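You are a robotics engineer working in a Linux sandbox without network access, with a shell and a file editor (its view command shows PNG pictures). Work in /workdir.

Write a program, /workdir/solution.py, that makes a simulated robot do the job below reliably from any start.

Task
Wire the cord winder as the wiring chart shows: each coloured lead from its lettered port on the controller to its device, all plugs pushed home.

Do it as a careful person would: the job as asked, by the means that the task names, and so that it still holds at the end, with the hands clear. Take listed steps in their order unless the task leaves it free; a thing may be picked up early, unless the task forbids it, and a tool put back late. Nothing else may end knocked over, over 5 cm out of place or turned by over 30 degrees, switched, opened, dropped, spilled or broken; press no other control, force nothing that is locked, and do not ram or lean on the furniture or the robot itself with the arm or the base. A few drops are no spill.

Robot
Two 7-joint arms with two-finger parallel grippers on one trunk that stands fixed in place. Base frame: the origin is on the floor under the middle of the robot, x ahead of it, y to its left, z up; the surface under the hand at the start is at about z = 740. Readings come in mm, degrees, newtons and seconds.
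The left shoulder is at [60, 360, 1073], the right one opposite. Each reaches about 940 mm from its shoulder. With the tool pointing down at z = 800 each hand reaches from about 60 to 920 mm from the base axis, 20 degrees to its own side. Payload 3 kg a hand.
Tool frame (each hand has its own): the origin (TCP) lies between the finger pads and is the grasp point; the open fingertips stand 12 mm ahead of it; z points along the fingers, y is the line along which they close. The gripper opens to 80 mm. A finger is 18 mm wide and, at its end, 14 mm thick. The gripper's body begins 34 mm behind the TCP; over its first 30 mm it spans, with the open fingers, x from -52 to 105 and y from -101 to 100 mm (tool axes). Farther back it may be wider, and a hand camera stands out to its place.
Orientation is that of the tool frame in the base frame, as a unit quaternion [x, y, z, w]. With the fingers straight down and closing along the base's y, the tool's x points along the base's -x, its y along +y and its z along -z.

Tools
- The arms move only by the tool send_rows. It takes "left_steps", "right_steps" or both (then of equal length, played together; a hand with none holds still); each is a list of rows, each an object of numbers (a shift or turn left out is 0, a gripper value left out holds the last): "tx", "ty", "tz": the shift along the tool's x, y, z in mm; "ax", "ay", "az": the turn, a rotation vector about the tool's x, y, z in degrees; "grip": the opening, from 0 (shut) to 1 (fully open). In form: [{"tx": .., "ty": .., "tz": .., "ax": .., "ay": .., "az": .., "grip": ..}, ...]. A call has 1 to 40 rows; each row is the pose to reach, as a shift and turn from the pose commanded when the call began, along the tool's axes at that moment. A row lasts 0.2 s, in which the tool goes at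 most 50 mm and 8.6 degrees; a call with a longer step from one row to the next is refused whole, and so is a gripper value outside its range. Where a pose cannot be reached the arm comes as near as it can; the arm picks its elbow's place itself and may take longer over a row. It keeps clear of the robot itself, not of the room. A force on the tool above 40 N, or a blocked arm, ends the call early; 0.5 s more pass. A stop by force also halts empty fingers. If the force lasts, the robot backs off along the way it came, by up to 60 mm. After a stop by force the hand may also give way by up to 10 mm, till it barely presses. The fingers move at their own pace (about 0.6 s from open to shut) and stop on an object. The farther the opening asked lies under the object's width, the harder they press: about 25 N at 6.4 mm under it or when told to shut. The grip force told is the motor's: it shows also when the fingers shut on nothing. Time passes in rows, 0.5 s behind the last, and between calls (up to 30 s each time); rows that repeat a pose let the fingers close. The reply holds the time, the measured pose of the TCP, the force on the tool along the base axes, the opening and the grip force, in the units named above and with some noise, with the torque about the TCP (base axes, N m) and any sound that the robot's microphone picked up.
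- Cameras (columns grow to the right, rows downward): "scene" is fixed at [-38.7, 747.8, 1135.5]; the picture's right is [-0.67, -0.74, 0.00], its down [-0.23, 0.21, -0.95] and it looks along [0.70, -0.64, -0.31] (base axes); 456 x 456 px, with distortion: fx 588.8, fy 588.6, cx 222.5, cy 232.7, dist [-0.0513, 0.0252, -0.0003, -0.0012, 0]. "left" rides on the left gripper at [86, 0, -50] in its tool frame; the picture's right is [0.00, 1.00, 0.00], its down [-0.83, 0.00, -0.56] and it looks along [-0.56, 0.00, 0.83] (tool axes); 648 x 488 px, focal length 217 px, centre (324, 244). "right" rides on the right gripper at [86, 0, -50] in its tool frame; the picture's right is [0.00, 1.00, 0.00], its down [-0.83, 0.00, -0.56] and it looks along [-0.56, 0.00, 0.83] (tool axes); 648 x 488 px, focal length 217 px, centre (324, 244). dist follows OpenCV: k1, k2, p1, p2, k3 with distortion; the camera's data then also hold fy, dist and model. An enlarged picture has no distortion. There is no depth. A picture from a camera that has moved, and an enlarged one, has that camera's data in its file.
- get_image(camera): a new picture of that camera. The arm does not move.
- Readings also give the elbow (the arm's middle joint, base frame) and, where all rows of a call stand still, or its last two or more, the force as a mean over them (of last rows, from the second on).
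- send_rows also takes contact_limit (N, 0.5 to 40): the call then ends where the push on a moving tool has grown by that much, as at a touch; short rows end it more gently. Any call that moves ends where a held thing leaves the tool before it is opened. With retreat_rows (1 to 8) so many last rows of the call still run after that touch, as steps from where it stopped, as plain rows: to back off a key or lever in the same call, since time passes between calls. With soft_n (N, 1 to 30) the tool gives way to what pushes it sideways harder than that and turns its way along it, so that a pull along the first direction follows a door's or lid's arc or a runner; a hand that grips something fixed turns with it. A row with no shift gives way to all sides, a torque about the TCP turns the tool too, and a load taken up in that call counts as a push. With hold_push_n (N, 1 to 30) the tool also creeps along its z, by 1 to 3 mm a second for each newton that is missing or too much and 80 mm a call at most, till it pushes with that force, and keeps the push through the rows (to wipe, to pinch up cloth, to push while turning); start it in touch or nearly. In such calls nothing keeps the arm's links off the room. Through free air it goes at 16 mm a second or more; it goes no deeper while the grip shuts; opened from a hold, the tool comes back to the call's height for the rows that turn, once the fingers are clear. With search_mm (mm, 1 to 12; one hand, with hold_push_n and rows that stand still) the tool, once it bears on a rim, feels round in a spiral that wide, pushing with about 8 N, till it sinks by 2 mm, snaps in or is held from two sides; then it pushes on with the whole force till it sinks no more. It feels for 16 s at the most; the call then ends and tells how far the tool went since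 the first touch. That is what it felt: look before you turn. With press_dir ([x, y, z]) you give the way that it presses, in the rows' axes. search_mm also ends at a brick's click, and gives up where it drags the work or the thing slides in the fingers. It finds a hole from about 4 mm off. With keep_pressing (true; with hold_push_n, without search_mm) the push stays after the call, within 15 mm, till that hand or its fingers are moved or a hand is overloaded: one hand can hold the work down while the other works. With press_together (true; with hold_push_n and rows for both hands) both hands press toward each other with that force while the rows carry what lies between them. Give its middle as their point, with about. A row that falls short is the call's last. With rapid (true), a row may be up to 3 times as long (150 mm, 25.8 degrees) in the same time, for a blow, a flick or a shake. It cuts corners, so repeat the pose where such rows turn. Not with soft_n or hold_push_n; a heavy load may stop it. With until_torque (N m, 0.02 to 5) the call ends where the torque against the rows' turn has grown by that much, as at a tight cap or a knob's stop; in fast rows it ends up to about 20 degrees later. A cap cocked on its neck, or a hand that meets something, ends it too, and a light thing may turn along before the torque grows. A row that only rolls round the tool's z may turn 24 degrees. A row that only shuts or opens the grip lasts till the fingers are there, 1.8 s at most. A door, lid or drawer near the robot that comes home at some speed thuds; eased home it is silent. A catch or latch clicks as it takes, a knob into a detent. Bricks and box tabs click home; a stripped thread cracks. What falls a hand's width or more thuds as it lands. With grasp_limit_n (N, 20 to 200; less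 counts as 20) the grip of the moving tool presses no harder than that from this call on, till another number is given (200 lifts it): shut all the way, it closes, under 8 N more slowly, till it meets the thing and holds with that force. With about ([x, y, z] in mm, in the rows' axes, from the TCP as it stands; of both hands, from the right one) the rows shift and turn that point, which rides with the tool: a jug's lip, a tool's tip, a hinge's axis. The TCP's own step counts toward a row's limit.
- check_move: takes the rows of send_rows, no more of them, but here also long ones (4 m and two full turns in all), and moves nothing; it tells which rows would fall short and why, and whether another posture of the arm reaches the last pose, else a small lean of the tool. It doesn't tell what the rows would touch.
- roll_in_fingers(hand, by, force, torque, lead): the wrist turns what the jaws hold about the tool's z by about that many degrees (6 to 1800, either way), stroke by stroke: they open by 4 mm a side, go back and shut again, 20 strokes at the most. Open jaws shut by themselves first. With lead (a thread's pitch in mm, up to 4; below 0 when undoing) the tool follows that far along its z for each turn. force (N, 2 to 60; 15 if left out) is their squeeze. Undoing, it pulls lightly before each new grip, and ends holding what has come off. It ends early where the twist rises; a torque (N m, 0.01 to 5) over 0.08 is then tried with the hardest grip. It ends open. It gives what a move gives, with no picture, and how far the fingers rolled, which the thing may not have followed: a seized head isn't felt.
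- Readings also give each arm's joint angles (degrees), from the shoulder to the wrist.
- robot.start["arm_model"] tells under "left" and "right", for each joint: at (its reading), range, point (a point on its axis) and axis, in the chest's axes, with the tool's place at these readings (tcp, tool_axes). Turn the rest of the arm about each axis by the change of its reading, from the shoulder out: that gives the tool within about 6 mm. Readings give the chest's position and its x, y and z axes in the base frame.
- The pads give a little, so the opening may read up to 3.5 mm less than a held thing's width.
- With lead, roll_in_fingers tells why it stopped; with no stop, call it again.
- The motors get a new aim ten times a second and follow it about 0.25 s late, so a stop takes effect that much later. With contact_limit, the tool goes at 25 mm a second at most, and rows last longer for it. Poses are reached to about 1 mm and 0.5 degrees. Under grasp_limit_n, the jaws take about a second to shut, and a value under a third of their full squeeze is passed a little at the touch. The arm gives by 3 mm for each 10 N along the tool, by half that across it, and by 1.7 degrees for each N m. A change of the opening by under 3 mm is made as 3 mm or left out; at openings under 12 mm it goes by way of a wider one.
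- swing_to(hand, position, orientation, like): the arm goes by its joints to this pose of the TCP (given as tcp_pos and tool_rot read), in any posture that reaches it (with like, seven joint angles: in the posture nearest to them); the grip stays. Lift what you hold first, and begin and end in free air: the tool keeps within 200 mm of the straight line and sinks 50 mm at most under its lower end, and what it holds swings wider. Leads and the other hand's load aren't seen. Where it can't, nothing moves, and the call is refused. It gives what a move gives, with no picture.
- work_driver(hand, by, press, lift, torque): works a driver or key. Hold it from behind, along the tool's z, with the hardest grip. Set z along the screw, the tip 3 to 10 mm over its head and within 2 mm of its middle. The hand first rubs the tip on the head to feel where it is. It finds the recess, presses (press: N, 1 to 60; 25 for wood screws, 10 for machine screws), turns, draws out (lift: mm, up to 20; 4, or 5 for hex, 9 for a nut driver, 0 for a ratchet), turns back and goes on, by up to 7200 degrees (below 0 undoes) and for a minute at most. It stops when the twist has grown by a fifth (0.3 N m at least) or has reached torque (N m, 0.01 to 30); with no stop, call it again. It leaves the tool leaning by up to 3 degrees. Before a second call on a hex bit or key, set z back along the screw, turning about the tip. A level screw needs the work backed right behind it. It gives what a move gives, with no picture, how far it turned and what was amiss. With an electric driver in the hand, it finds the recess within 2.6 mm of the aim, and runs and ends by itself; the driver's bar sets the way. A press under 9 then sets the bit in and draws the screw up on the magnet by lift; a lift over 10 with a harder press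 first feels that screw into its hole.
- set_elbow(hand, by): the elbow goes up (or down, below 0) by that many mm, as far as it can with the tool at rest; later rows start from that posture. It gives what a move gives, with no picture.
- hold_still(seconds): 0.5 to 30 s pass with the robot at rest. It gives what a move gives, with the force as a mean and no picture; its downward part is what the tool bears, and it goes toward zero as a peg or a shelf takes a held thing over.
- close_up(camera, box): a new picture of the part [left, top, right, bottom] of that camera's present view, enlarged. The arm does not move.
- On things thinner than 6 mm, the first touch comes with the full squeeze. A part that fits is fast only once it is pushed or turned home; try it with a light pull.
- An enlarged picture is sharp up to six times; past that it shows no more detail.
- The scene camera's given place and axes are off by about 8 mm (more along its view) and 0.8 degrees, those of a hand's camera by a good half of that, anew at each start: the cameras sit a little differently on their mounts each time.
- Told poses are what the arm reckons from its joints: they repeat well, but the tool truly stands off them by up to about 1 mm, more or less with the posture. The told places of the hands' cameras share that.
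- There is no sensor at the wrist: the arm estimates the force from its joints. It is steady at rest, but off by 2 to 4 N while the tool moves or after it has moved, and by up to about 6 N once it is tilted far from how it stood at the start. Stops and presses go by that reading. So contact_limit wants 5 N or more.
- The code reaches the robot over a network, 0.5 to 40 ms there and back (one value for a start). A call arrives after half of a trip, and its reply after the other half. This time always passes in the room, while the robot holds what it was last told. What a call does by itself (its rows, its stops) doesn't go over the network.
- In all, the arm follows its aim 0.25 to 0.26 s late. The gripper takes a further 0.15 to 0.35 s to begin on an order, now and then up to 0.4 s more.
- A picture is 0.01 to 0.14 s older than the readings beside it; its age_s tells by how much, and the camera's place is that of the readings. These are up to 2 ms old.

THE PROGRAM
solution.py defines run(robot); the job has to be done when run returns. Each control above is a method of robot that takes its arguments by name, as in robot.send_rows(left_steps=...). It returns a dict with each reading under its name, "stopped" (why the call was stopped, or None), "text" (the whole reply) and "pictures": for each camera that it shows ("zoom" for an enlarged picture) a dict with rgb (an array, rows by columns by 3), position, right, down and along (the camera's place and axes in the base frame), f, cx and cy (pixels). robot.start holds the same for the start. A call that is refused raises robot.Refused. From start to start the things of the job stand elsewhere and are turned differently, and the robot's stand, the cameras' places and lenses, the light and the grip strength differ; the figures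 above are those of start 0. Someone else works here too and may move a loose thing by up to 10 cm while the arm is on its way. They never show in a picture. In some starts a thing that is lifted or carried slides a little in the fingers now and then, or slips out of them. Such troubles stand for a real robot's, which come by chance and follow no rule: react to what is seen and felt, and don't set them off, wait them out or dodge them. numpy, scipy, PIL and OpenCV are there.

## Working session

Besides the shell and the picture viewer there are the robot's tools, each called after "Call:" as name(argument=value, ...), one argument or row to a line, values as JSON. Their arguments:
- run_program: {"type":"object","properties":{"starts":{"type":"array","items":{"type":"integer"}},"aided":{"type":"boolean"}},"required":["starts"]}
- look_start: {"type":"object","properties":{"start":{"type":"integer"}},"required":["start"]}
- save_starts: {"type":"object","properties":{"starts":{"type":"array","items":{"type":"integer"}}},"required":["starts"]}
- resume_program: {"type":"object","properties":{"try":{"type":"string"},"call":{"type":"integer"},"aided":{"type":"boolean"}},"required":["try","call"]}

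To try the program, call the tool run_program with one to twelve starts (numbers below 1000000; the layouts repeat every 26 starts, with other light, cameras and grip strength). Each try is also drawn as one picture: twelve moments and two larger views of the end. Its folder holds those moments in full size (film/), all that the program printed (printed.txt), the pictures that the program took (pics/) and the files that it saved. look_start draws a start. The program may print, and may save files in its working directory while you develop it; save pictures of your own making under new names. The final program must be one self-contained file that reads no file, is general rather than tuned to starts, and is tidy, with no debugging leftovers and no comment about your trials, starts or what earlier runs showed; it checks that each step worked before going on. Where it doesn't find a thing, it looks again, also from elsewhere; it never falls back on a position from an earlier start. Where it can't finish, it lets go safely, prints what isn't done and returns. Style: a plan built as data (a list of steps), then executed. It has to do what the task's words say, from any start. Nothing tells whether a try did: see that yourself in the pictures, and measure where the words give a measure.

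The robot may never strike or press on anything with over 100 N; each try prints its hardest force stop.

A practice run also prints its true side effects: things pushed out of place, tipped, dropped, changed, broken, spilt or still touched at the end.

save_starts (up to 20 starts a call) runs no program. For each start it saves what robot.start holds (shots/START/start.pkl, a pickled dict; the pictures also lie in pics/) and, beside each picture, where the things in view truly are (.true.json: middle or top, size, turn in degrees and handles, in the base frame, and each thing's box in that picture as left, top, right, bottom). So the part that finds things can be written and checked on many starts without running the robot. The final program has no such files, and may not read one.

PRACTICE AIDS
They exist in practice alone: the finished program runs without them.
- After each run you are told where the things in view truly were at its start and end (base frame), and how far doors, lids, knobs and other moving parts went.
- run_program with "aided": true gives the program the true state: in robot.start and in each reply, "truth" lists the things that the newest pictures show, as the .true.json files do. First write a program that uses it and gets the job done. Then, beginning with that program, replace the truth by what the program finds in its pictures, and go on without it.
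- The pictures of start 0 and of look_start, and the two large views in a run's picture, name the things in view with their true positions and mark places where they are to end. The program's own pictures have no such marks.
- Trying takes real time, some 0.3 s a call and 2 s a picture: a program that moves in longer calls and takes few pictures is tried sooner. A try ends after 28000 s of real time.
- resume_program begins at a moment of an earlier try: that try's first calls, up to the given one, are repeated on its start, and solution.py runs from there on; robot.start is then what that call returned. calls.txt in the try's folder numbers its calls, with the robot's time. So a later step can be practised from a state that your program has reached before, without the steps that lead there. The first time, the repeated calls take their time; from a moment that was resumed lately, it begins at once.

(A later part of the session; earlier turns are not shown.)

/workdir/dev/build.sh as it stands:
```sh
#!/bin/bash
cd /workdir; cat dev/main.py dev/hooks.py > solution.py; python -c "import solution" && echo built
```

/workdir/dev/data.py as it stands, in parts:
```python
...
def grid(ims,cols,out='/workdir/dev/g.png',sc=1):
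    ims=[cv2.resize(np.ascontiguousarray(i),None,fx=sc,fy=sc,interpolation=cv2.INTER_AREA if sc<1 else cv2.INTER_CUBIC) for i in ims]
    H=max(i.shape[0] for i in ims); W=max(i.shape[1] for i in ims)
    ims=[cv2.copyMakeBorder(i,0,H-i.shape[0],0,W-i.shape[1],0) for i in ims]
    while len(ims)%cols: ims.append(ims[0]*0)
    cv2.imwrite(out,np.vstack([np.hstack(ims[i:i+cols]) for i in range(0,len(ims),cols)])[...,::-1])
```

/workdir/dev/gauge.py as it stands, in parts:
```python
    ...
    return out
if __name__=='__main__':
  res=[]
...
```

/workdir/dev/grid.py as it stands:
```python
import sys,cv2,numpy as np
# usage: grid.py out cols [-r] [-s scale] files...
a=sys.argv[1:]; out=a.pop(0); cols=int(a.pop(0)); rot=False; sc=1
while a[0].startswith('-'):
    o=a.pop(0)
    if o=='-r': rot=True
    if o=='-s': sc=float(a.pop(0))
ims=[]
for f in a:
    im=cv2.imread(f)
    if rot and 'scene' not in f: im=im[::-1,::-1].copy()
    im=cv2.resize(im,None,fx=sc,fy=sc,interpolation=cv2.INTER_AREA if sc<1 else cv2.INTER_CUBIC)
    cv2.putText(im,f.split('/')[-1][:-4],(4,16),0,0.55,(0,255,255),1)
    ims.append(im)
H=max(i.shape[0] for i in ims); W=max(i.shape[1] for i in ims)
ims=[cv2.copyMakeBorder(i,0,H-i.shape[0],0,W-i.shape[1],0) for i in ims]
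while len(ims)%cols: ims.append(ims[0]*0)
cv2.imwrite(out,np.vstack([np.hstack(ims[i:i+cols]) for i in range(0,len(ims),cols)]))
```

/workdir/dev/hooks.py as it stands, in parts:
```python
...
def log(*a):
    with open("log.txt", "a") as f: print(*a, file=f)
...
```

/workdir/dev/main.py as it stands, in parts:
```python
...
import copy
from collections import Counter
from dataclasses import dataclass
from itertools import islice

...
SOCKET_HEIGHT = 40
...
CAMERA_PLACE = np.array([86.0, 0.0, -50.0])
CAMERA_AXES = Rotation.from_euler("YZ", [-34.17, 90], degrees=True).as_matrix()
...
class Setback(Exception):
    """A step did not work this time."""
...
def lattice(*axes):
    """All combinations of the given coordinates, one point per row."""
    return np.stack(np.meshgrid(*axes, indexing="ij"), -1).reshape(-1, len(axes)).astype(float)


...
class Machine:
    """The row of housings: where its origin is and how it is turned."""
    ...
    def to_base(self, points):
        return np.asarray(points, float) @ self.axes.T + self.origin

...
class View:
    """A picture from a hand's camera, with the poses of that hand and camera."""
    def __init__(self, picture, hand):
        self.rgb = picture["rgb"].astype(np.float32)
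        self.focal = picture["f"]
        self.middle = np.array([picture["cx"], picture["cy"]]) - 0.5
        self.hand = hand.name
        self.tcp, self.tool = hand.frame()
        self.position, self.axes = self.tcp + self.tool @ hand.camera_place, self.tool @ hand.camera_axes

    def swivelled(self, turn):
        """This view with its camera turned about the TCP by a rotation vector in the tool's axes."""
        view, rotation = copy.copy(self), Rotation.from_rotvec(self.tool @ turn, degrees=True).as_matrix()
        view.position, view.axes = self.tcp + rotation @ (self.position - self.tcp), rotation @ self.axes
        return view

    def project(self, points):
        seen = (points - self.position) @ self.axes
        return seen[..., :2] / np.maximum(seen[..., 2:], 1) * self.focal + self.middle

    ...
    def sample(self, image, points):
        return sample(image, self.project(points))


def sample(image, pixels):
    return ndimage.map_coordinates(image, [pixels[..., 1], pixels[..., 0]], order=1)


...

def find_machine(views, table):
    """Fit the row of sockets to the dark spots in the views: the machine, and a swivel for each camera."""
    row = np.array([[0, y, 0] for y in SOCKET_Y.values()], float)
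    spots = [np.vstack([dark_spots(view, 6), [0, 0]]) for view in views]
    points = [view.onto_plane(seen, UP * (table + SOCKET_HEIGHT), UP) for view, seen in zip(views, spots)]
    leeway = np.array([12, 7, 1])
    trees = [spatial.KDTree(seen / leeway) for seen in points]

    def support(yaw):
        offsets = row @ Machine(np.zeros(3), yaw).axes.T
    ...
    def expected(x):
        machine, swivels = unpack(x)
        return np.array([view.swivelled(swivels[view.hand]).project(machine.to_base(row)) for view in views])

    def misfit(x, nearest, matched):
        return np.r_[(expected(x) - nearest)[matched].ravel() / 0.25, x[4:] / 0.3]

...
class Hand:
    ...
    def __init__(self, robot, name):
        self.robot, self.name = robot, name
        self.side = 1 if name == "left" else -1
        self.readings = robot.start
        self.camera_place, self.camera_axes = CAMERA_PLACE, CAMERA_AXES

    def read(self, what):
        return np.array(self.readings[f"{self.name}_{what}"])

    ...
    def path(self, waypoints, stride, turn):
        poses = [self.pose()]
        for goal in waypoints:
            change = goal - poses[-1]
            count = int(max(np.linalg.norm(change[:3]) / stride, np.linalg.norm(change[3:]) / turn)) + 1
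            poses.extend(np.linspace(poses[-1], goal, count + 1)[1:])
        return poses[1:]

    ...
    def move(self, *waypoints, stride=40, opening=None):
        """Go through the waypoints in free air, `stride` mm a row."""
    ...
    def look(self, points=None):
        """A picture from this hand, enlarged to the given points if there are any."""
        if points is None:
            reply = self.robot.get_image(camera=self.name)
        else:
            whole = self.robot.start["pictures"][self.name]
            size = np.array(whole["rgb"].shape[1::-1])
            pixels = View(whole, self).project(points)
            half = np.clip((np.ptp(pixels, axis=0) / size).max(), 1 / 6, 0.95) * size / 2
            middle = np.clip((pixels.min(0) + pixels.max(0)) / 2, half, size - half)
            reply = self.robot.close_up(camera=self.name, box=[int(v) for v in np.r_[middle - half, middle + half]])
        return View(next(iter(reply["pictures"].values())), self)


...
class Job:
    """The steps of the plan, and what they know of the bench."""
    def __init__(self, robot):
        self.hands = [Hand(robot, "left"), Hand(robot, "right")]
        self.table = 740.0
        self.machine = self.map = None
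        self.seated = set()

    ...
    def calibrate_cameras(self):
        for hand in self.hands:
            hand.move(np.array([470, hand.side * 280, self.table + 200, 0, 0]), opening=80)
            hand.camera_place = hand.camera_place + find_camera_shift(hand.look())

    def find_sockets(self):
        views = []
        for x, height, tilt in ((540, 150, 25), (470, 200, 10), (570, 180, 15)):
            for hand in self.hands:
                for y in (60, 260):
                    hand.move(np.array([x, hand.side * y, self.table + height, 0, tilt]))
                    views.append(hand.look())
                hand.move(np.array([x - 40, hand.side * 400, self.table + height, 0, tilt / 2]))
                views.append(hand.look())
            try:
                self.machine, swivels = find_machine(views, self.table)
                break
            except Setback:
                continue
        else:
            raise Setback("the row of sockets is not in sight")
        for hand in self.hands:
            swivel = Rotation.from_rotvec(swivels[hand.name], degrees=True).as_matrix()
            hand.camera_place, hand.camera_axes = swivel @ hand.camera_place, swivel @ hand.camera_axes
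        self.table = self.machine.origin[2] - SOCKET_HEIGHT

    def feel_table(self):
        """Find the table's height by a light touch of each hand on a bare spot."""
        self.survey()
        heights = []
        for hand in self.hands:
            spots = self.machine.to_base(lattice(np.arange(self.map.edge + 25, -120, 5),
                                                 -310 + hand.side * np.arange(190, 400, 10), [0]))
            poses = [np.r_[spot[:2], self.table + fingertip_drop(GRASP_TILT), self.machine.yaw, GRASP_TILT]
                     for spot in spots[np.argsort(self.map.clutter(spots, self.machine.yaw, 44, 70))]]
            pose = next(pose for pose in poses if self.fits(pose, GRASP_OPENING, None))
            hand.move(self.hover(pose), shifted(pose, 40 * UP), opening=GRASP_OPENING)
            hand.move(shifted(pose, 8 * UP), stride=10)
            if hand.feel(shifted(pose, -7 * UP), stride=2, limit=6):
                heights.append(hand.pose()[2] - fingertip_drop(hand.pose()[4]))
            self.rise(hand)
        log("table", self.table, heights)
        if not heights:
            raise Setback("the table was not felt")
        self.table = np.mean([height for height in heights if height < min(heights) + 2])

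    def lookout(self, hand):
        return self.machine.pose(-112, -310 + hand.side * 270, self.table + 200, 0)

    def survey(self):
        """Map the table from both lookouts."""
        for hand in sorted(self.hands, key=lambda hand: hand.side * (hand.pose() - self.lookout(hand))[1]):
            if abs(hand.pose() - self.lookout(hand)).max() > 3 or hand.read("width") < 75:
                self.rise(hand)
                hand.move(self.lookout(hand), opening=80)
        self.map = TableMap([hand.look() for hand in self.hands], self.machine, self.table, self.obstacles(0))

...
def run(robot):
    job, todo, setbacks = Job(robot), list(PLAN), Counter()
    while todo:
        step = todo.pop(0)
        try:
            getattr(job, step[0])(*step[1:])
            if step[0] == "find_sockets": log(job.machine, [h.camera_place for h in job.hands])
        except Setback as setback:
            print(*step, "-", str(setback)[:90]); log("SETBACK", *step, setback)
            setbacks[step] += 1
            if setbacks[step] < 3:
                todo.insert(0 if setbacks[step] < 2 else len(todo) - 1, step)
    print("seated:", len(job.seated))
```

```bash
cd /workdir && P=runs/013_start3/pics; python dev/grid.py dev/g.png 2 -r -s 1 $P/061_left.png $P/062_right.png $P/091_left.png $P/092_right.png $P/157_left.png $P/158_right.png $P/308_left.png $P/309_right.png
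```

```text
(no output)
```

View /workdir/dev/g.png

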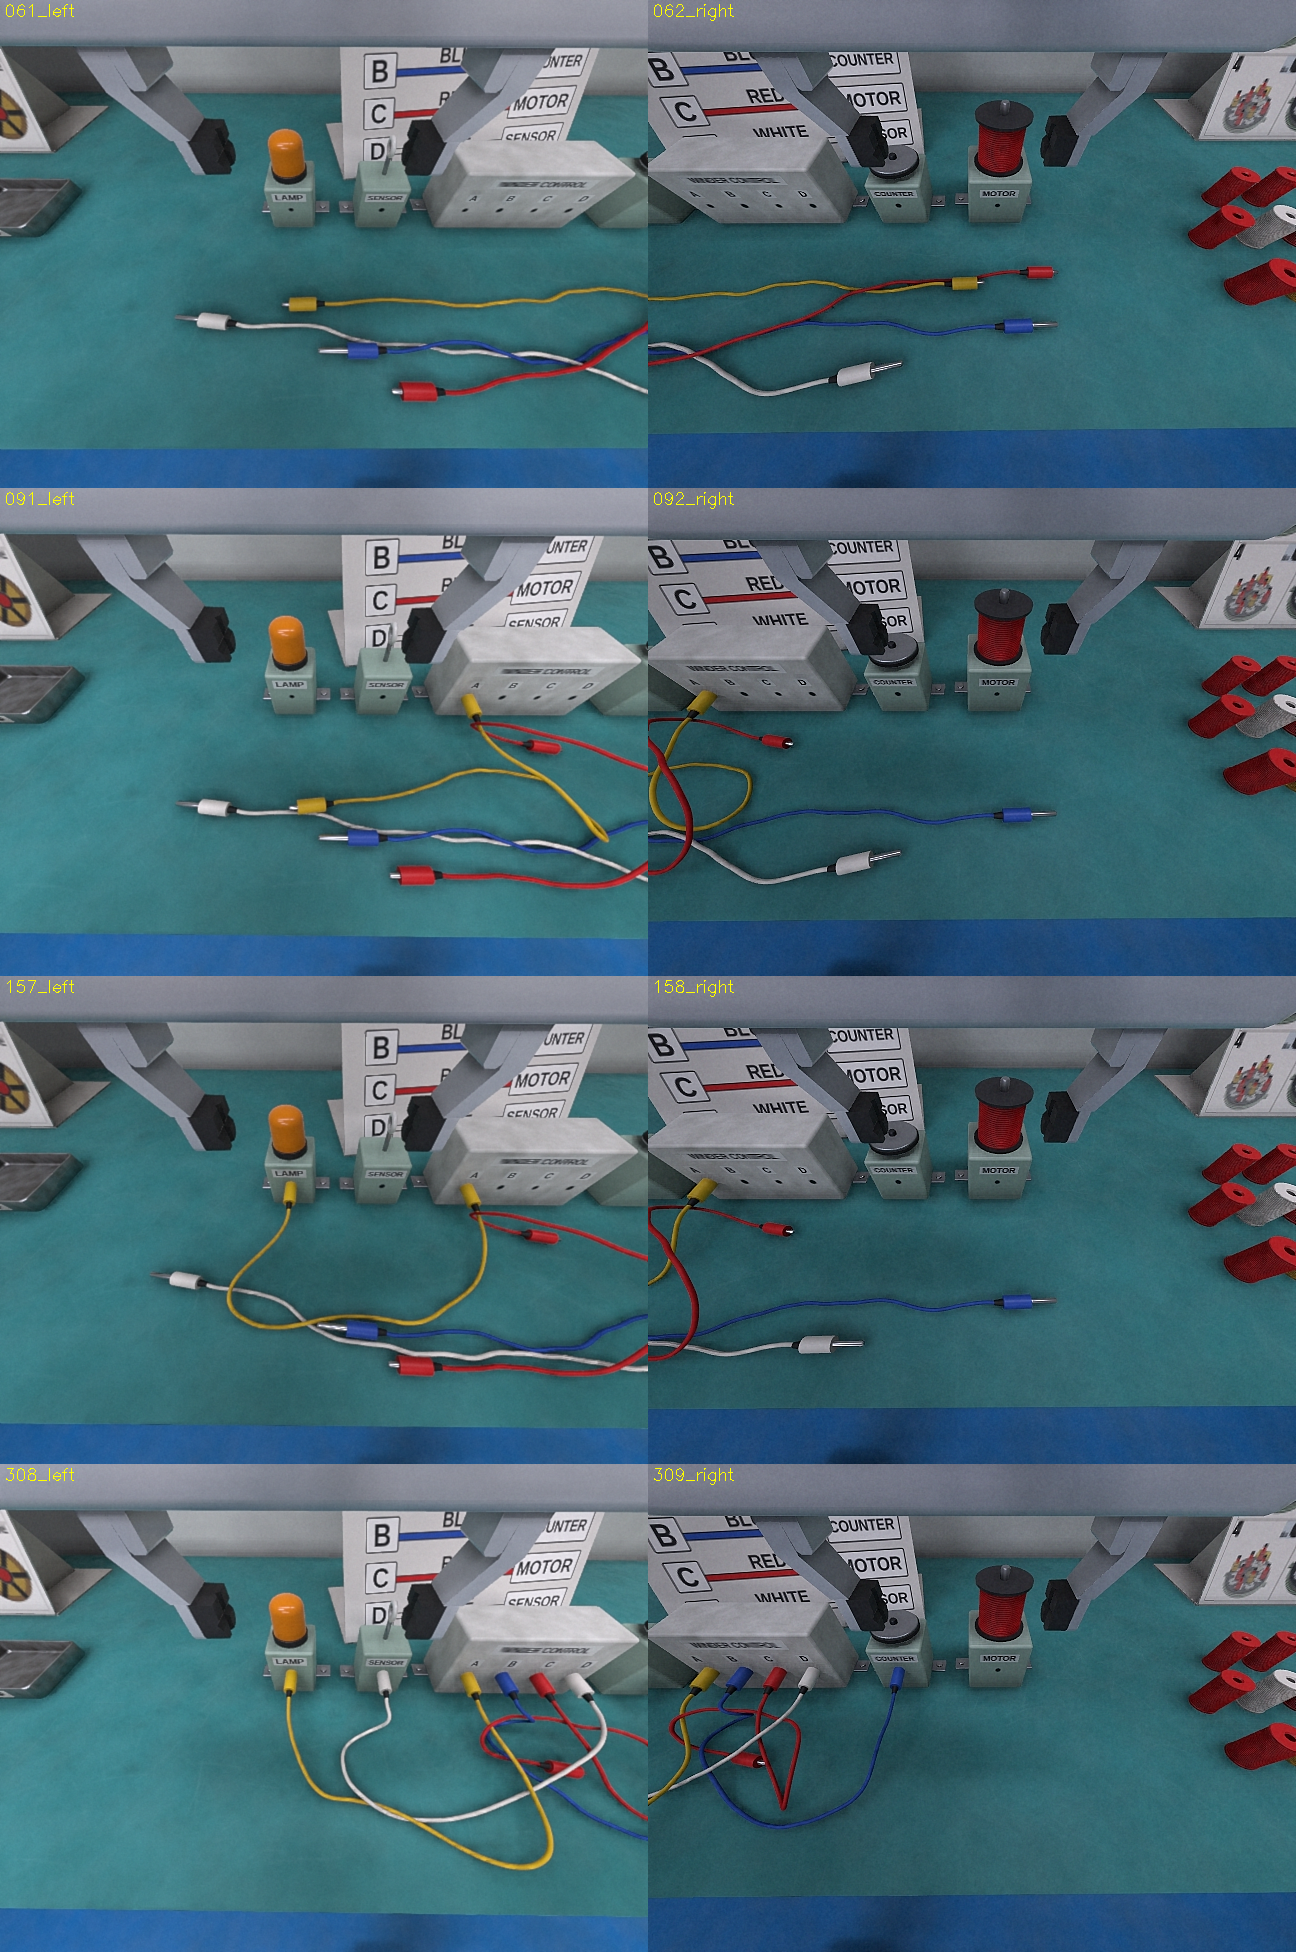

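```bash
cd /workdir && ls runs/013_start1/aim*.jpg runs/013_start4/aim*B.jpg runs/013_start7/aim*B.jpg; python dev/grid.py dev/g.png 3 -s 0.7 runs/013_start1/aim*_B.jpg runs/013_start4/aim*_B.jpg runs/013_start7/aim*_B.jpg runs/013_start3/aim05_lamp.jpg
```

```text
runs/013_start1/aim02_A.jpg
runs/013_start1/aim06_lamp.jpg
runs/013_start1/aim08_C.jpg
runs/013_start1/aim11_B.jpg
runs/013_start1/aim13_B.jpg
runs/013_start1/aim15_sensor.jpg
runs/013_start1/aim17_D.jpg
runs/013_start1/aim20_counter.jpg
runs/013_start1/aim22_motor.jpg
runs/013_start4/aim09_B.jpg
runs/013_start4/aim11_B.jpg
runs/013_start7/aim12_B.jpg
```

View /workdir/dev/g.png

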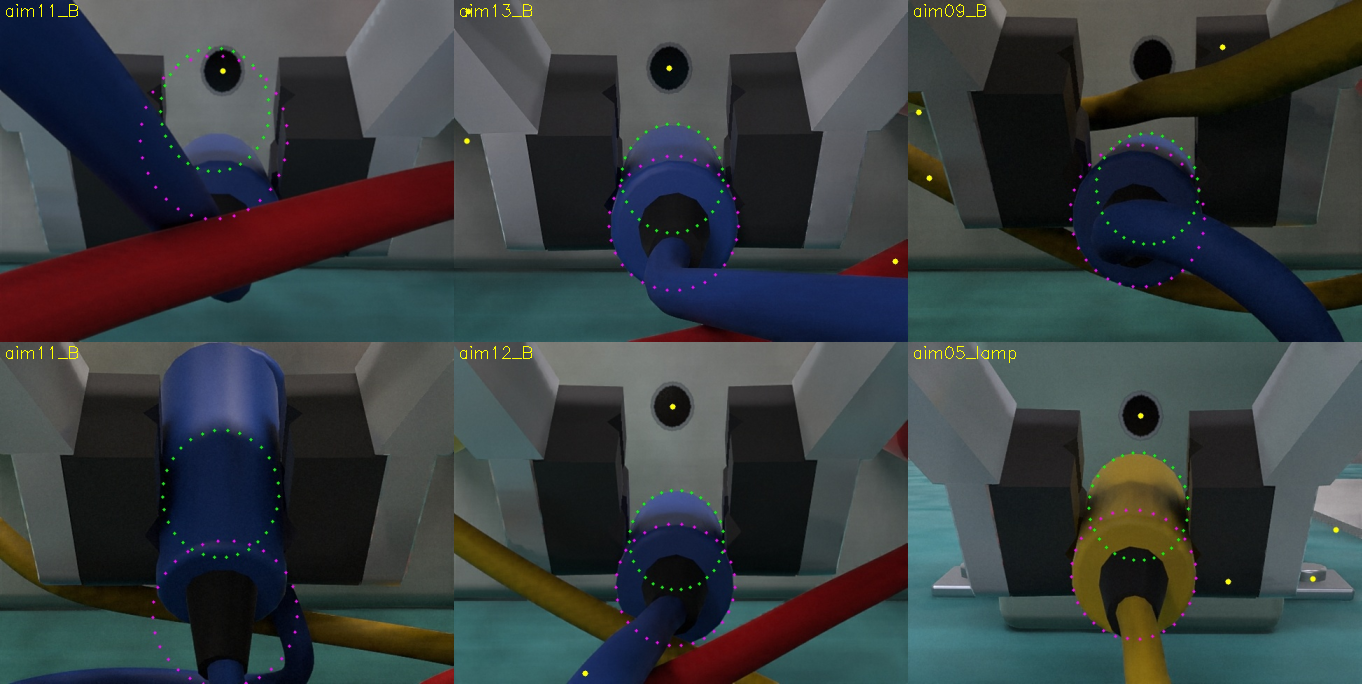

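```bash
cd /workdir && ls shots | tr '\n' ' '; ls shots/0 shots/0/pics; cat /tmp/t.py | head -40; cat dev/data.py
```

```text
0 1 10 11 12 13 14 15 16 17 18 19 2 20 21 22 23 24 25 3 4 5 6 7 8 9 shots/0:
pics
start.pkl

shots/0/pics:
000_left.json
000_left.png
000_left.true.json
000_right.json
000_right.png
000_right.true.json
000_scene.json
000_scene.png
000_scene.true.json
import sys,time; sys.path.insert(0,'/workdir'); sys.path.insert(0,'/workdir/dev')
from solution import *
from data import survey,grid
from gauge import plugs_truth
import pickle
class R0: start={}
def mk(h,e):
    h.readings=e['last'];return View(e['pic'],h)
for i in range(12):
    L=survey(i);H={n:Hand(R0,n) for n in('left','right')}
    for e in L:
        if e['tag']=='open': h=H[e['cam']];h.camera_place=h.camera_place+find_camera_shift(mk(h,e))
    t=time.time()
    m,sw=find_machine([mk(H[e['cam']],e) for e in L if e['tag'] in('row0','row1','top')],740);t=time.time()-t
    for h in H.values():
        s=Rotation.from_rotvec(sw[h.name],degrees=True).as_matrix();h.camera_place,h.camera_axes=s@h.camera_place,s@h.camera_axes
    T=TableMap([mk(H[e['cam']],e) for e in L if e['tag']=='top'],m,740,HOUSINGS)
    tr=plugs_truth(i);s=''
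    for p in T.plugs:
        c=min([t for t in tr if t[0]==p.lead],key=lambda t:np.linalg.norm(t[1]-p.centre))
        d=(p.centre-c[1])[:2];s+=f" {p.lead[0]}{p.likeness:.2f}|{p.sense:.1f}({d[0]:.0f},{d[1]:.0f},{wrap(p.yaw-np.degrees(np.arctan2(c[2][1],c[2][0]))):.0f})"
    print(i,m.origin,round(m.yaw,2),'%.1fs'%t,s)
    if i==0: H0=H
h=H0['left']
for e in pickle.load(open('/workdir/runs/008_start0/log.pkl','rb'))[:5]:
    v=mk(h,e);g=v.tcp+[-10,0,-8.4];t=time.time();r,p,c,ev=fit_held_plug(v,"white",h.pose()[3],g);print(r,r-g,p,c,ev,time.time()-t)
import pickle,glob,numpy as np,cv2
def survey(i):
    return pickle.load(open(sorted(glob.glob(f'/workdir/runs/007_start{i}/log.pkl'))[0],'rb'))
def grid(ims,cols,out='/workdir/dev/g.png',sc=1):
    ims=[cv2.resize(np.ascontiguousarray(i),None,fx=sc,fy=sc,interpolation=cv2.INTER_AREA if sc<1 else cv2.INTER_CUBIC) for i in ims]
    H=max(i.shape[0] for i in ims); W=max(i.shape[1] for i in ims)
    ims=[cv2.copyMakeBorder(i,0,H-i.shape[0],0,W-i.shape[1],0) for i in ims]
    while len(ims)%cols: ims.append(ims[0]*0)
    cv2.imwrite(out,np.vstack([np.hstack(ims[i:i+cols]) for i in range(0,len(ims),cols)])[...,::-1])
```

```bash
cd /workdir && python - <<'EOF'
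import re
s=open('dev/main.py').read()
s=s.replace('''def find_machine(views, table):
    """Fit the row of sockets to the dark spots in the views: the machine, and a swivel for each camera."""''','''def find_machine(views, table, doubt):
    """Fit the row of sockets to the dark spots in the views: the machine, and a swivel for each camera.

    The table's height is known to within `doubt`.
    """''')
s=s.replace('''        return np.r_[(expected(x) - nearest)[matched].ravel() / 0.25, x[4:] / 0.3]''','''        return np.r_[(expected(x) - nearest)[matched].ravel() / 0.25, x[4:] / 0.3,
                     (x[2] - table - SOCKET_HEIGHT) / doubt]''')
s=s.replace('''        self.camera_place, self.camera_axes = CAMERA_PLACE, CAMERA_AXES
''','''        self.camera_place, self.camera_swivel = CAMERA_PLACE, np.zeros(3)
''')
s=s.replace("self.tool @ hand.camera_axes","self.tool @ CAMERA_AXES")
s=s.replace('''        return View(next(iter(reply["pictures"].values())), self)
''','''        return View(next(iter(reply["pictures"].values())), self).swivelled(self.camera_swivel)
''')
a=s.index("    def find_sockets(self):"); b=s.index("    def feel_table(self):")
s=s[:a]+'''    def find_sockets(self):
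        for x, height, tilt in ((540, 150, 25), (470, 200, 10), (570, 180, 15)):
            for hand in self.hands:
                for y in (60, 260):
                    hand.move(np.array([x, hand.side * y, self.table + height, 0, tilt]))
                    self.row_views.append(hand.look())
                hand.move(np.array([x - 40, hand.side * 400, self.table + height, 0, tilt / 2]))
                self.row_views.append(hand.look())
            with suppress(Setback):
                self.locate_machine(doubt=10)
                self.table = self.machine.origin[2] - SOCKET_HEIGHT
                return
        raise Setback("the row of sockets is not in sight")

    def locate_machine(self, doubt):
        self.machine, swivels = find_machine(self.row_views, self.table, doubt)
        for hand in self.hands:
            hand.camera_swivel = swivels[hand.name]

'''+s[b:]
s=s.replace('''        self.table = np.mean([height for height in heights if height < min(heights) + 2])
''','''        self.table = np.mean([height for height in heights if height < min(heights) + 2])
        self.locate_machine(doubt=0.05)
        log(self.machine, [(h.camera_place, h.camera_swivel) for h in self.hands])
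''')
s=s.replace('''        self.machine = self.map = None
''','''        self.row_views = []
        self.machine = self.map = None
''')
s=s.replace("from collections import Counter\n","from collections import Counter\nfrom contextlib import suppress\n")
s=s.replace('''            if step[0] == "find_sockets": log(job.machine, [h.camera_place for h in job.hands])\n''','')
open('dev/main.py','w').write(s)
EOF
cat > dev/e10.py <<'EOF'
def run(robot):
    import pickle
    job = Job(robot)
    job.calibrate_cameras(); job.find_sockets(); m0 = job.machine; job.feel_table(); job.survey()
    views = []
    def keep(v):
        d = dict(v.__dict__); d["rgb"] = v.rgb.astype(np.uint8); views.append(d)
    for h in job.hands:
        keep(h.look())
        for box in ([0, 44, 336, 297], [312, 44, 648, 297]):
            keep(View(robot.close_up(camera=h.name, box=box)["pictures"]["zoom"], h).swivelled(h.camera_swivel))
    pickle.dump(dict(views=views, origin=job.machine.origin, yaw=job.machine.yaw, table=job.table), open("survey.pkl", "wb"))
    print(m0.origin, job.machine.origin, round(job.machine.yaw, 2), len(job.map.plugs))
EOF
cat dev/main.py dev/hooks.py dev/e10.py > solution.py; python -c "import solution"
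```

```text
(no output)
```

Call:
run_program(
  starts=[0,1,2,3,4,5,6,7,8,9,10,11],
  aided=true,
)

```text
start 0: the program ran to its end; ended at 55 s after 40 calls; force stops 0; side effects: none; picture: runs/017_start0/film.png
truly, at the start (base frame, mm): red lead middle [635.0, 146.0, 743.0]; red plug middle [626.0, 424.0, 747.0], turned 2.0 degrees; red plug middle [673.0, -124.0, 748.0], turned -144.0 degrees; blue lead middle [548.0, 95.0, 743.0]; blue plug middle [550.0, 382.0, 747.0], turned 1.0 degrees; blue plug middle [544.0, -194.0, 747.0], turned 1.0 degrees; yellow lead middle [618.0, 48.0, 744.0]; yellow plug middle [586.0, 323.0, 747.0], turned -174.0 degrees; yellow plug middle [654.0, -227.0, 747.0], turned 9.0 degrees; white lead middle [491.0, 153.0, 743.0]; white plug middle [492.0, 441.0, 747.0], turned 1.0 degrees; white plug middle [489.0, -135.0, 747.0], turned 175.0 degrees
truly, at the end (base frame, mm): red lead middle [635.0, 146.0, 743.0]; red plug middle [626.0, 424.0, 747.0], turned 2.0 degrees; red plug middle [673.0, -124.0, 748.0], turned -144.0 degrees; blue lead middle [548.0, 95.0, 743.0]; blue plug middle [550.0, 382.0, 747.0], turned 1.0 degrees; blue plug middle [544.0, -194.0, 747.0], turned 1.0 degrees; yellow lead middle [618.0, 48.0, 744.0]; yellow plug middle [586.0, 323.0, 747.0], turned -174.0 degrees; yellow plug middle [654.0, -227.0, 747.0], turned 9.0 degrees; white lead middle [491.0, 153.0, 743.0]; white plug middle [492.0, 441.0, 747.0], turned 1.0 degrees; white plug middle [489.0, -135.0, 747.0], turned 175.0 degrees; wiring chart middle [889.0, 154.0, 873.0], turned -94.0 degrees; red bobbin middle [577.0, -529.0, 766.0], turned -90.0 degrees; red bobbin middle [657.0, -529.0, 766.0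], turned -90.0 degrees; gold bobbin middle [577.0, -597.0, 766.0], turned -90.0 degrees
[688.2 390.3 780.2] [688.2 390.3 780.2] 0.11 8

start 1: the program ran to its end; ended at 58 s after 42 calls; force stops 0; side effects: none; picture: runs/017_start1/film.png
truly, at the start (base frame, mm): red lead middle [735.0, -126.0, 744.0]; red plug middle [769.0, 147.0, 747.0], turned -176.0 degrees; red plug middle [697.0, -401.0, 747.0], turned -7.0 degrees; blue lead middle [750.0, 7.0, 743.0]; blue plug middle [751.0, 293.0, 747.0], turned 0.0 degrees; blue plug middle [746.0, -279.0, 747.0], turned 2.0 degrees; yellow lead middle [695.0, -42.0, 743.0]; yellow plug middle [709.0, 236.0, 747.0], turned 3.0 degrees; yellow plug middle [681.0, -319.0, 747.0], turned -1.0 degrees; white lead middle [613.0, -68.0, 743.0]; white plug middle [631.0, 219.0, 747.0], turned -3.0 degrees; white plug middle [594.0, -356.0, 747.0], turned 171.0 degrees
truly, at the end (base frame, mm): red lead middle [735.0, -126.0, 744.0]; red plug middle [769.0, 147.0, 747.0], turned -176.0 degrees; red plug middle [697.0, -401.0, 747.0], turned -7.0 degrees; blue lead middle [750.0, 7.0, 743.0]; blue plug middle [751.0, 293.0, 747.0], turned 0.0 degrees; blue plug middle [746.0, -279.0, 747.0], turned 2.0 degrees; yellow lead middle [695.0, -42.0, 743.0]; yellow plug middle [709.0, 236.0, 747.0], turned 3.0 degrees; yellow plug middle [681.0, -319.0, 747.0], turned -1.0 degrees; white lead middle [613.0, -68.0, 743.0]; white plug middle [631.0, 219.0, 747.0], turned -3.0 degrees; white plug middle [594.0, -356.0, 747.0], turned 171.0 degrees; red bobbin middle [677.0, -679.0, 766.0], turned -90.0 degrees; red bobbin middle [757.0, -679.0, 766.0], turned -90.0 degrees; wiring chart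 middle [1018.0, -126.0, 873.0], turned -99.0 degrees
[786.6 241.1 779.3] [787.  241.1 780.2] 0.16 8

start 2: the program ran to its end; ended at 57 s after 42 calls; force stops 0; side effects: none; picture: runs/017_start2/film.png
truly, at the start (base frame, mm): red lead middle [630.0, -143.0, 743.0]; red plug middle [623.0, 134.0, 747.0], turned -6.0 degrees; red plug middle [644.0, -420.0, 747.0], turned -178.0 degrees; blue lead middle [549.0, -129.0, 743.0]; blue plug middle [558.0, 159.0, 747.0], turned 0.0 degrees; blue plug middle [539.0, -417.0, 747.0], turned 0.0 degrees; yellow lead middle [644.0, 76.0, 744.0]; yellow plug middle [685.0, 351.0, 747.0], turned 171.0 degrees; yellow plug middle [599.0, -198.0, 747.0], turned -10.0 degrees; white lead middle [501.0, 60.0, 743.0]; white plug middle [491.0, 348.0, 747.0], turned 3.0 degrees; white plug middle [510.0, -228.0, 747.0], turned 177.0 degrees; wiring chart middle [892.0, -28.0, 873.0], turned -90.0 degrees
truly, at the end (base frame, mm): red lead middle [630.0, -143.0, 743.0]; red plug middle [623.0, 134.0, 747.0], turned -6.0 degrees; red plug middle [644.0, -420.0, 747.0], turned -178.0 degrees; blue lead middle [549.0, -129.0, 743.0]; blue plug middle [558.0, 159.0, 747.0], turned 0.0 degrees; blue plug middle [539.0, -417.0, 747.0], turned 0.0 degrees; yellow lead middle [644.0, 76.0, 744.0]; yellow plug middle [685.0, 351.0, 747.0], turned 171.0 degrees; yellow plug middle [599.0, -198.0, 747.0], turned -10.0 degrees; white lead middle [501.0, 60.0, 743.0]; white plug middle [491.0, 348.0, 747.0], turned 3.0 degrees; white plug middle [510.0, -228.0, 747.0], turned 177.0 degrees; red bobbin middle [577.0, -679.0, 766.0], turned -90.0 degrees; red bobbin middle [657.0, -679.0, 766.0],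 turned -90.0 degrees; wiring chart middle [892.0, -28.0, 873.0], turned -90.0 degrees; gold bobbin middle [577.0, -747.0, 766.0], turned -90.0 degrees
[687.6 239.7 779.3] [688.1 239.7 780. ] 0.01 8

start 3: the program ran to its end; ended at 57 s after 40 calls; force stops 0; side effects: none; picture: runs/017_start3/film.png
truly, at the start (base frame, mm): red lead middle [620.0, -177.0, 743.0]; red plug middle [641.0, 100.0, 747.0], turned -4.0 degrees; red plug middle [599.0, -454.0, 747.0], turned 175.0 degrees; blue lead middle [529.0, -118.0, 744.0]; blue plug middle [522.0, 167.0, 747.0], turned -1.0 degrees; blue plug middle [536.0, -404.0, 747.0], turned -179.0 degrees; yellow lead middle [579.0, -58.0, 743.0]; yellow plug middle [572.0, 220.0, 747.0], turned 10.0 degrees; yellow plug middle [588.0, -336.0, 747.0], turned 3.0 degrees; white lead middle [518.0, 41.0, 744.0]; white plug middle [552.0, 325.0, 747.0], turned -6.0 degrees; white plug middle [493.0, -241.0, 747.0], turned -169.0 degrees; wiring chart middle [921.0, -32.0, 873.0], turned -81.0 degrees
truly, at the end (base frame, mm): red lead middle [620.0, -177.0, 743.0]; red plug middle [641.0, 100.0, 747.0], turned -4.0 degrees; red plug middle [599.0, -454.0, 747.0], turned 175.0 degrees; blue lead middle [529.0, -118.0, 744.0]; blue plug middle [522.0, 167.0, 747.0], turned -1.0 degrees; blue plug middle [536.0, -404.0, 747.0], turned -179.0 degrees; yellow lead middle [579.0, -58.0, 743.0]; yellow plug middle [572.0, 220.0, 747.0], turned 10.0 degrees; yellow plug middle [588.0, -336.0, 747.0], turned 3.0 degrees; white lead middle [518.0, 41.0, 744.0]; white plug middle [552.0, 325.0, 747.0], turned -6.0 degrees; white plug middle [493.0, -241.0, 747.0], turned -169.0 degrees; red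 bobbin middle [577.0, -679.0, 766.0], turned -90.0 degrees; red bobbin middle [657.0, -679.0, 766.0], turned -90.0 degrees; wiring chart middle [921.0, -32.0, 873.0], turned -81.0 degrees; gold bobbin middle [577.0, -747.0, 766.0], turned -90.0 degrees
[686.5 239.3 778.1] [687.7 239.4 779.8] -0.03 8

start 4: the program ran to its end; ended at 56 s after 41 calls; force stops 0; side effects: none; picture: runs/017_start4/film.png
truly, at the start (base frame, mm): red lead middle [727.0, -113.0, 743.0]; red plug middle [706.0, 164.0, 747.0], turned 5.0 degrees; red plug middle [748.0, -390.0, 747.0], turned -176.0 degrees; blue lead middle [654.0, -128.0, 744.0]; blue plug middle [667.0, 158.0, 747.0], turned -3.0 degrees; blue plug middle [638.0, -416.0, 747.0], turned 177.0 degrees; yellow lead middle [672.0, -42.0, 743.0]; yellow plug middle [676.0, 235.0, 747.0], turned 179.0 degrees; yellow plug middle [662.0, -319.0, 747.0], turned -1.0 degrees; white lead middle [590.0, -28.0, 743.0]; white plug middle [581.0, 260.0, 747.0], turned 3.0 degrees; white plug middle [599.0, -316.0, 747.0], turned 177.0 degrees
truly, at the end (base frame, mm): red lead middle [727.0, -113.0, 743.0]; red plug middle [706.0, 164.0, 747.0], turned 5.0 degrees; red plug middle [748.0, -390.0, 747.0], turned -176.0 degrees; blue lead middle [654.0, -128.0, 744.0]; blue plug middle [667.0, 158.0, 747.0], turned -3.0 degrees; blue plug middle [638.0, -416.0, 747.0], turned 177.0 degrees; yellow lead middle [672.0, -42.0, 743.0]; yellow plug middle [676.0, 235.0, 747.0], turned 179.0 degrees; yellow plug middle [662.0, -319.0, 747.0], turned -1.0 degrees; white lead middle [590.0, -28.0, 743.0]; white plug middle [581.0, 260.0, 747.0], turned 3.0 degrees; white plug middle [599.0, -316.0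, 747.0], turned 177.0 degrees; red bobbin middle [677.0, -679.0, 766.0], turned -90.0 degrees; red bobbin middle [757.0, -679.0, 766.0], turned -90.0 degrees; gold bobbin middle [677.0, -747.0, 766.0], turned -90.0 degrees
[787.  239.7 779.1] [787.5 239.7 780.2] 0.01 8

start 5: the program ran to its end; ended at 56 s after 40 calls; force stops 0; side effects: none; picture: runs/017_start5/film.png
truly, at the start (base frame, mm): red lead middle [727.0, -51.0, 743.0]; red plug middle [751.0, 226.0, 747.0], turned -5.0 degrees; red plug middle [701.0, -327.0, 747.0], turned 174.0 degrees; blue lead middle [604.0, -31.0, 743.0]; blue plug middle [631.0, 255.0, 747.0], turned -3.0 degrees; blue plug middle [575.0, -318.0, 747.0], turned -3.0 degrees; yellow lead middle [720.0, 122.0, 743.0]; yellow plug middle [744.0, 399.0, 747.0], turned 3.0 degrees; yellow plug middle [698.0, -155.0, 747.0], turned -3.0 degrees; white lead middle [582.0, 127.0, 743.0]; white plug middle [584.0, 415.0, 747.0], turned 1.0 degrees; white plug middle [580.0, -161.0, 747.0], turned 174.0 degrees
truly, at the end (base frame, mm): red lead middle [727.0, -51.0, 743.0]; red plug middle [751.0, 226.0, 747.0], turned -5.0 degrees; red plug middle [701.0, -327.0, 747.0], turned 174.0 degrees; blue lead middle [604.0, -31.0, 743.0]; blue plug middle [631.0, 255.0, 747.0], turned -3.0 degrees; blue plug middle [575.0, -318.0, 747.0], turned -3.0 degrees; yellow lead middle [720.0, 122.0, 743.0]; yellow plug middle [744.0, 399.0, 747.0], turned 3.0 degrees; yellow plug middle [698.0, -155.0, 747.0], turned -3.0 degrees; white lead middle [582.0, 127.0, 743.0]; white plug middle [584.0, 415.0, 747.0], turned 1.0 degrees; white plug middle [580.0, -161.0, 747.0], turned 174.0 degrees; red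 bobbin middle [677.0, -579.0, 766.0], turned -90.0 degrees; red bobbin middle [757.0, -579.0, 766.0], turned -90.0 degrees; wiring chart middle [1031.0, 135.0, 873.0], turned -75.0 degrees; gold bobbin middle [677.0, -647.0, 766.0], turned -90.0 degrees
[787.3 339.2 778.5] [787.8 339.2 779.6] -0.13 8

start 6: the program ran to its end; ended at 58 s after 42 calls; force stops 0; side effects: none; picture: runs/017_start6/film.png
truly, at the start (base frame, mm): red lead middle [747.0, -91.0, 743.0]; red plug middle [752.0, 187.0, 747.0], turned -1.0 degrees; red plug middle [741.0, -369.0, 747.0], turned 178.0 degrees; blue lead middle [621.0, -70.0, 743.0]; blue plug middle [578.0, 214.0, 747.0], turned 10.0 degrees; blue plug middle [662.0, -355.0, 747.0], turned 11.0 degrees; yellow lead middle [734.0, 126.0, 743.0]; yellow plug middle [781.0, 400.0, 747.0], turned -2.0 degrees; yellow plug middle [688.0, -148.0, 747.0], turned -8.0 degrees; white lead middle [620.0, 75.0, 744.0]; white plug middle [627.0, 362.0, 747.0], turned 0.0 degrees; white plug middle [615.0, -211.0, 747.0], turned -172.0 degrees
truly, at the end (base frame, mm): red lead middle [747.0, -91.0, 743.0]; red plug middle [752.0, 187.0, 747.0], turned -1.0 degrees; red plug middle [741.0, -369.0, 747.0], turned 178.0 degrees; blue lead middle [621.0, -70.0, 743.0]; blue plug middle [578.0, 214.0, 747.0], turned 10.0 degrees; blue plug middle [662.0, -355.0, 747.0], turned 11.0 degrees; yellow lead middle [734.0, 126.0, 743.0]; yellow plug middle [781.0, 400.0, 747.0], turned -2.0 degrees; yellow plug middle [688.0, -148.0, 747.0], turned -8.0 degrees; white lead middle [620.0, 75.0, 744.0]; white plug middle [627.0, 362.0, 747.0], turned 0.0 degrees; white plug middle [615.0, -211.0, 747.0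], turned -172.0 degrees; red bobbin middle [677.0, -629.0, 766.0], turned -90.0 degrees; red bobbin middle [757.0, -629.0, 766.0], turned -90.0 degrees; wiring chart middle [1036.0, 119.0, 873.0], turned -84.0 degrees
[787.3 290.5 780.3] [787.4 290.5 780.4] 0.05 8

start 7: the program ran to its end; ended at 60 s after 42 calls; force stops 0; side effects: none; picture: runs/017_start7/film.png
truly, at the start (base frame, mm): red lead middle [684.0, 13.0, 745.0]; red plug middle [729.0, 273.0, 747.0], turned -19.0 degrees; red plug middle [681.0, -257.0, 747.0], turned 172.0 degrees; blue lead middle [626.0, 29.0, 743.0]; blue plug middle [631.0, 317.0, 747.0], turned 0.0 degrees; blue plug middle [618.0, -259.0, 747.0], turned 1.0 degrees; yellow lead middle [706.0, 179.0, 743.0]; yellow plug middle [732.0, 453.0, 747.0], turned 174.0 degrees; yellow plug middle [683.0, -95.0, 747.0], turned -5.0 degrees; white lead middle [603.0, 159.0, 743.0]; white plug middle [596.0, 447.0, 747.0], turned 2.0 degrees; white plug middle [565.0, -122.0, 747.0], turned 155.0 degrees
truly, at the end (base frame, mm): red lead middle [684.0, 13.0, 745.0]; red plug middle [729.0, 273.0, 747.0], turned -19.0 degrees; red plug middle [681.0, -257.0, 747.0], turned 172.0 degrees; blue lead middle [626.0, 29.0, 743.0]; blue plug middle [631.0, 317.0, 747.0], turned 0.0 degrees; blue plug middle [618.0, -259.0, 747.0], turned 1.0 degrees; yellow lead middle [706.0, 179.0, 743.0]; yellow plug middle [732.0, 453.0, 747.0], turned 174.0 degrees; yellow plug middle [683.0, -95.0, 747.0], turned -5.0 degrees; white lead middle [603.0, 159.0, 743.0]; white plug middle [596.0, 447.0, 747.0], turned 2.0 degrees; white plug middle [565.0, -122.0, 747.0], turned 155.0 degrees; red bobbin middle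 [677.0, -529.0, 766.0], turned -90.0 degrees; red bobbin middle [757.0, -529.0, 766.0], turned -90.0 degrees; wiring chart middle [1013.0, 40.0, 873.0], turned -97.0 degrees; white bobbin middle [757.0, -597.0, 766.0], turned -90.0 degrees
[788.  390.7 781.4] [787.4 390.7 780. ] 0.02 8

start 8: the program ran to its end; ended at 58 s after 42 calls; force stops 0; side effects: none; picture: runs/017_start8/film.png
truly, at the start (base frame, mm): red lead middle [598.0, -121.0, 743.0]; red plug middle [602.0, 157.0, 747.0], turned 0.0 degrees; red plug middle [594.0, -398.0, 747.0], turned 179.0 degrees; blue lead middle [556.0, -115.0, 743.0]; blue plug middle [566.0, 173.0, 747.0], turned 0.0 degrees; blue plug middle [545.0, -403.0, 747.0], turned 0.0 degrees; yellow lead middle [650.0, -98.0, 743.0]; yellow plug middle [642.0, 180.0, 747.0], turned -179.0 degrees; yellow plug middle [661.0, -375.0, 747.0], turned 3.0 degrees; white lead middle [480.0, -94.0, 743.0]; white plug middle [473.0, 194.0, 747.0], turned 2.0 degrees; white plug middle [486.0, -382.0, 747.0], turned 176.0 degrees
truly, at the end (base frame, mm): red lead middle [598.0, -121.0, 743.0]; red plug middle [602.0, 157.0, 747.0], turned 0.0 degrees; red plug middle [594.0, -398.0, 747.0], turned 179.0 degrees; blue lead middle [556.0, -115.0, 743.0]; blue plug middle [566.0, 173.0, 747.0], turned 0.0 degrees; blue plug middle [545.0, -403.0, 747.0], turned 0.0 degrees; yellow lead middle [650.0, -98.0, 743.0]; yellow plug middle [642.0, 180.0, 747.0], turned -179.0 degrees; yellow plug middle [661.0, -375.0, 747.0], turned 3.0 degrees; white lead middle [480.0, -94.0, 743.0]; white plug middle [473.0, 194.0, 747.0], turned 2.0 degrees; white plug middle [486.0, -382.0, 747.0], turned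 176.0 degrees; red bobbin middle [577.0, -679.0, 766.0], turned -90.0 degrees; red bobbin middle [657.0, -679.0, 766.0], turned -90.0 degrees; white bobbin middle [657.0, -747.0, 766.0], turned -90.0 degrees
[688.  240.2 781. ] [687.5 240.2 780.2] 0.05 8

start 9: the program ran to its end; ended at 56 s after 40 calls; force stops 0; side effects: none; picture: runs/017_start9/film.png
truly, at the start (base frame, mm): red lead middle [633.0, -77.0, 744.0]; red plug middle [658.0, 199.0, 747.0], turned -4.0 degrees; red plug middle [593.0, -353.0, 747.0], turned 171.0 degrees; blue lead middle [628.0, -132.0, 743.0]; blue plug middle [605.0, 153.0, 747.0], turned -1.0 degrees; blue plug middle [657.0, -418.0, 747.0], turned 10.0 degrees; yellow lead middle [573.0, 22.0, 744.0]; yellow plug middle [586.0, 293.0, 747.0], turned 1.0 degrees; yellow plug middle [457.0, -203.0, 749.0], turned 146.0 degrees; white lead middle [521.0, 73.0, 743.0]; white plug middle [547.0, 360.0, 747.0], turned -5.0 degrees; white plug middle [492.0, -213.0, 747.0], turned 174.0 degrees
truly, at the end (base frame, mm): red lead middle [633.0, -77.0, 744.0]; red plug middle [658.0, 199.0, 747.0], turned -4.0 degrees; red plug middle [593.0, -353.0, 747.0], turned 171.0 degrees; blue lead middle [628.0, -132.0, 743.0]; blue plug middle [605.0, 153.0, 747.0], turned -1.0 degrees; blue plug middle [657.0, -418.0, 747.0], turned 10.0 degrees; yellow lead middle [573.0, 22.0, 744.0]; yellow plug middle [586.0, 293.0, 747.0], turned 1.0 degrees; yellow plug middle [457.0, -203.0, 749.0], turned 146.0 degrees; white lead middle [521.0, 73.0, 743.0]; white plug middle [547.0, 360.0, 747.0], turned -5.0 degrees; white plug middle [492.0, -213.0, 747.0], turned 174.0 degrees; red bobbin middle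 [577.0, -629.0, 766.0], turned -90.0 degrees; red bobbin middle [657.0, -629.0, 766.0], turned -90.0 degrees; wiring chart middle [940.0, 87.0, 873.0], turned -73.0 degrees; gold bobbin middle [577.0, -697.0, 766.0], turned -90.0 degrees
[687.9 290.3 781.2] [687.3 290.2 780.2] 0.13 8

start 10: the program ran to its end; ended at 57 s after 42 calls; force stops 0; side effects: none; picture: runs/017_start10/film.png
truly, at the start (base frame, mm): red lead middle [608.0, -144.0, 743.0]; red plug middle [624.0, 125.0, 747.0], turned -29.0 degrees; red plug middle [596.0, -418.0, 747.0], turned 175.0 degrees; blue lead middle [545.0, -136.0, 743.0]; blue plug middle [566.0, 151.0, 747.0], turned -2.0 degrees; blue plug middle [523.0, -423.0, 747.0], turned -2.0 degrees; yellow lead middle [634.0, 82.0, 744.0]; yellow plug middle [693.0, 352.0, 747.0], turned 167.0 degrees; yellow plug middle [576.0, -187.0, 747.0], turned -5.0 degrees; white lead middle [491.0, -56.0, 743.0]; white plug middle [505.0, 231.0, 747.0], turned -2.0 degrees; white plug middle [476.0, -344.0, 747.0], turned 176.0 degrees
truly, at the end (base frame, mm): red lead middle [608.0, -144.0, 743.0]; red plug middle [624.0, 125.0, 747.0], turned -29.0 degrees; red plug middle [596.0, -418.0, 747.0], turned 175.0 degrees; blue lead middle [545.0, -136.0, 743.0]; blue plug middle [566.0, 151.0, 747.0], turned -2.0 degrees; blue plug middle [523.0, -423.0, 747.0], turned -2.0 degrees; yellow lead middle [634.0, 82.0, 744.0]; yellow plug middle [693.0, 352.0, 747.0], turned 167.0 degrees; yellow plug middle [576.0, -187.0, 747.0], turned -5.0 degrees; white lead middle [491.0, -56.0, 743.0]; white plug middle [505.0, 231.0, 747.0], turned -2.0 degrees; white plug middle [476.0, -344.0, 747.0],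 turned 176.0 degrees; red bobbin middle [577.0, -679.0, 766.0], turned -90.0 degrees; red bobbin middle [657.0, -679.0, 766.0], turned -90.0 degrees
[687.3 239.9 779.7] [687.4 239.9 779.8] -0.01 8

start 11: the program ran to its end; ended at 58 s after 43 calls; force stops 0; side effects: none; picture: runs/017_start11/film.png
truly, at the start (base frame, mm): red lead middle [746.0, 101.0, 743.0]; red plug middle [759.0, 379.0, 747.0], turned -2.0 degrees; red plug middle [732.0, -176.0, 747.0], turned 177.0 degrees; blue lead middle [688.0, 17.0, 744.0]; blue plug middle [665.0, 300.0, 747.0], turned 176.0 degrees; blue plug middle [720.0, -265.0, 747.0], turned 5.0 degrees; yellow lead middle [705.0, 201.0, 743.0]; yellow plug middle [722.0, 477.0, 747.0], turned -4.0 degrees; yellow plug middle [681.0, -72.0, 747.0], turned -179.0 degrees; white lead middle [656.0, 121.0, 743.0]; white plug middle [632.0, 408.0, 747.0], turned 6.0 degrees; white plug middle [679.0, -166.0, 747.0], turned 101.0 degrees; red bobbin middle [677.0, -529.0, 766.0], turned -90.0 degrees; red bobbin middle [757.0, -529.0, 766.0], turned -90.0 degrees; gold bobbin middle [677.0, -597.0, 766.0], turned -90.0 degrees; white bobbin middle [757.0, -597.0, 766.0], turned -90.0 degrees
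truly, at the end (base frame, mm): red lead middle [746.0, 101.0, 743.0]; red plug middle [759.0, 379.0, 747.0], turned -2.0 degrees; red plug middle [732.0, -176.0, 747.0], turned 177.0 degrees; blue lead middle [688.0, 17.0, 744.0]; blue plug middle [665.0, 300.0, 747.0], turned 176.0 degrees; blue plug middle [720.0, -265.0, 747.0], turned 5.0 degrees; yellow lead middle [705.0, 201.0, 743.0]; yellow plug middle [722.0, 477.0, 747.0], turned -4.0 degrees; yellow plug middle [681.0, -72.0, 747.0], turned -179.0 degrees; white lead middle [656.0, 121.0, 743.0]; white plug middle [632.0, 408.0, 747.0], turned 6.0 degrees; white plug middle [679.0, -166.0, 747.0], turned 101.0 degrees; red bobbin middle [677.0, -529.0, 766.0], turned -90.0 degrees; red bobbin middle [757.0, -529.0, 766.0], turned -90.0 degrees; wiring chart middle [1043.0, 165.0, 873.0], turned -73.0 degrees; gold bobbin middle [677.0, -597.0, 766.0], turned -90.0 degrees
[787.  390.1 779.1] [787.4 390.1 779.9] 0.02 8
```

```bash
cd /workdir && cat > dev/sv.py <<'EOF'
import sys,glob,pickle; sys.path.insert(0,'/workdir/dev')
import numpy as np, cv2
from main import *
def load(i):
    d=pickle.load(open(sorted(glob.glob(f'/workdir/runs/*_start{i}/survey.pkl'))[-1],'rb'))
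    vs=[]
    for x in d['views']:
        v=View.__new__(View); v.__dict__.update(x); v.rgb=v.rgb.astype(np.float32); vs.append(v)
    return vs, Machine(d['origin'],d['yaw']), d['table']
def ortho(vs,m,table,X=np.arange(-250,20),Y=np.arange(-760,160)):
    cells=m.to_base(lattice(X,Y,[0])).reshape(len(X),len(Y),3); cells[...,2]=table+3
    best=np.full(cells.shape[:2],1e9); im=np.zeros(cells.shape)
    for v in vs:
        px=v.project(cells); ok=(px>1).all(-1)&(px<np.array(v.rgb.shape[1::-1])-2).all(-1)
        d=np.where(ok,np.linalg.norm(cells-v.position,axis=-1)/v.focal,1e9)
        take=d<best; best=np.minimum(best,d)
        im[take]=np.stack([sample(v.rgb[...,c],px) for c in range(3)],-1)[take]
    return im
if __name__=='__main__':
    from data import grid
    ims=[]
    for i in map(int,sys.argv[1:]):
        im=np.clip(ortho(*load(i))[::-1,::-1]*1.3,0,255).astype(np.uint8).copy(); cv2.putText(im,str(i),(5,20),0,0.7,(255,255,0),2); ims.append(im)
    grid(ims,2)
EOF
python dev/sv.py 0 1 2 3 4 5 6 7 8 9 10 11
```

```text
(no output)
```

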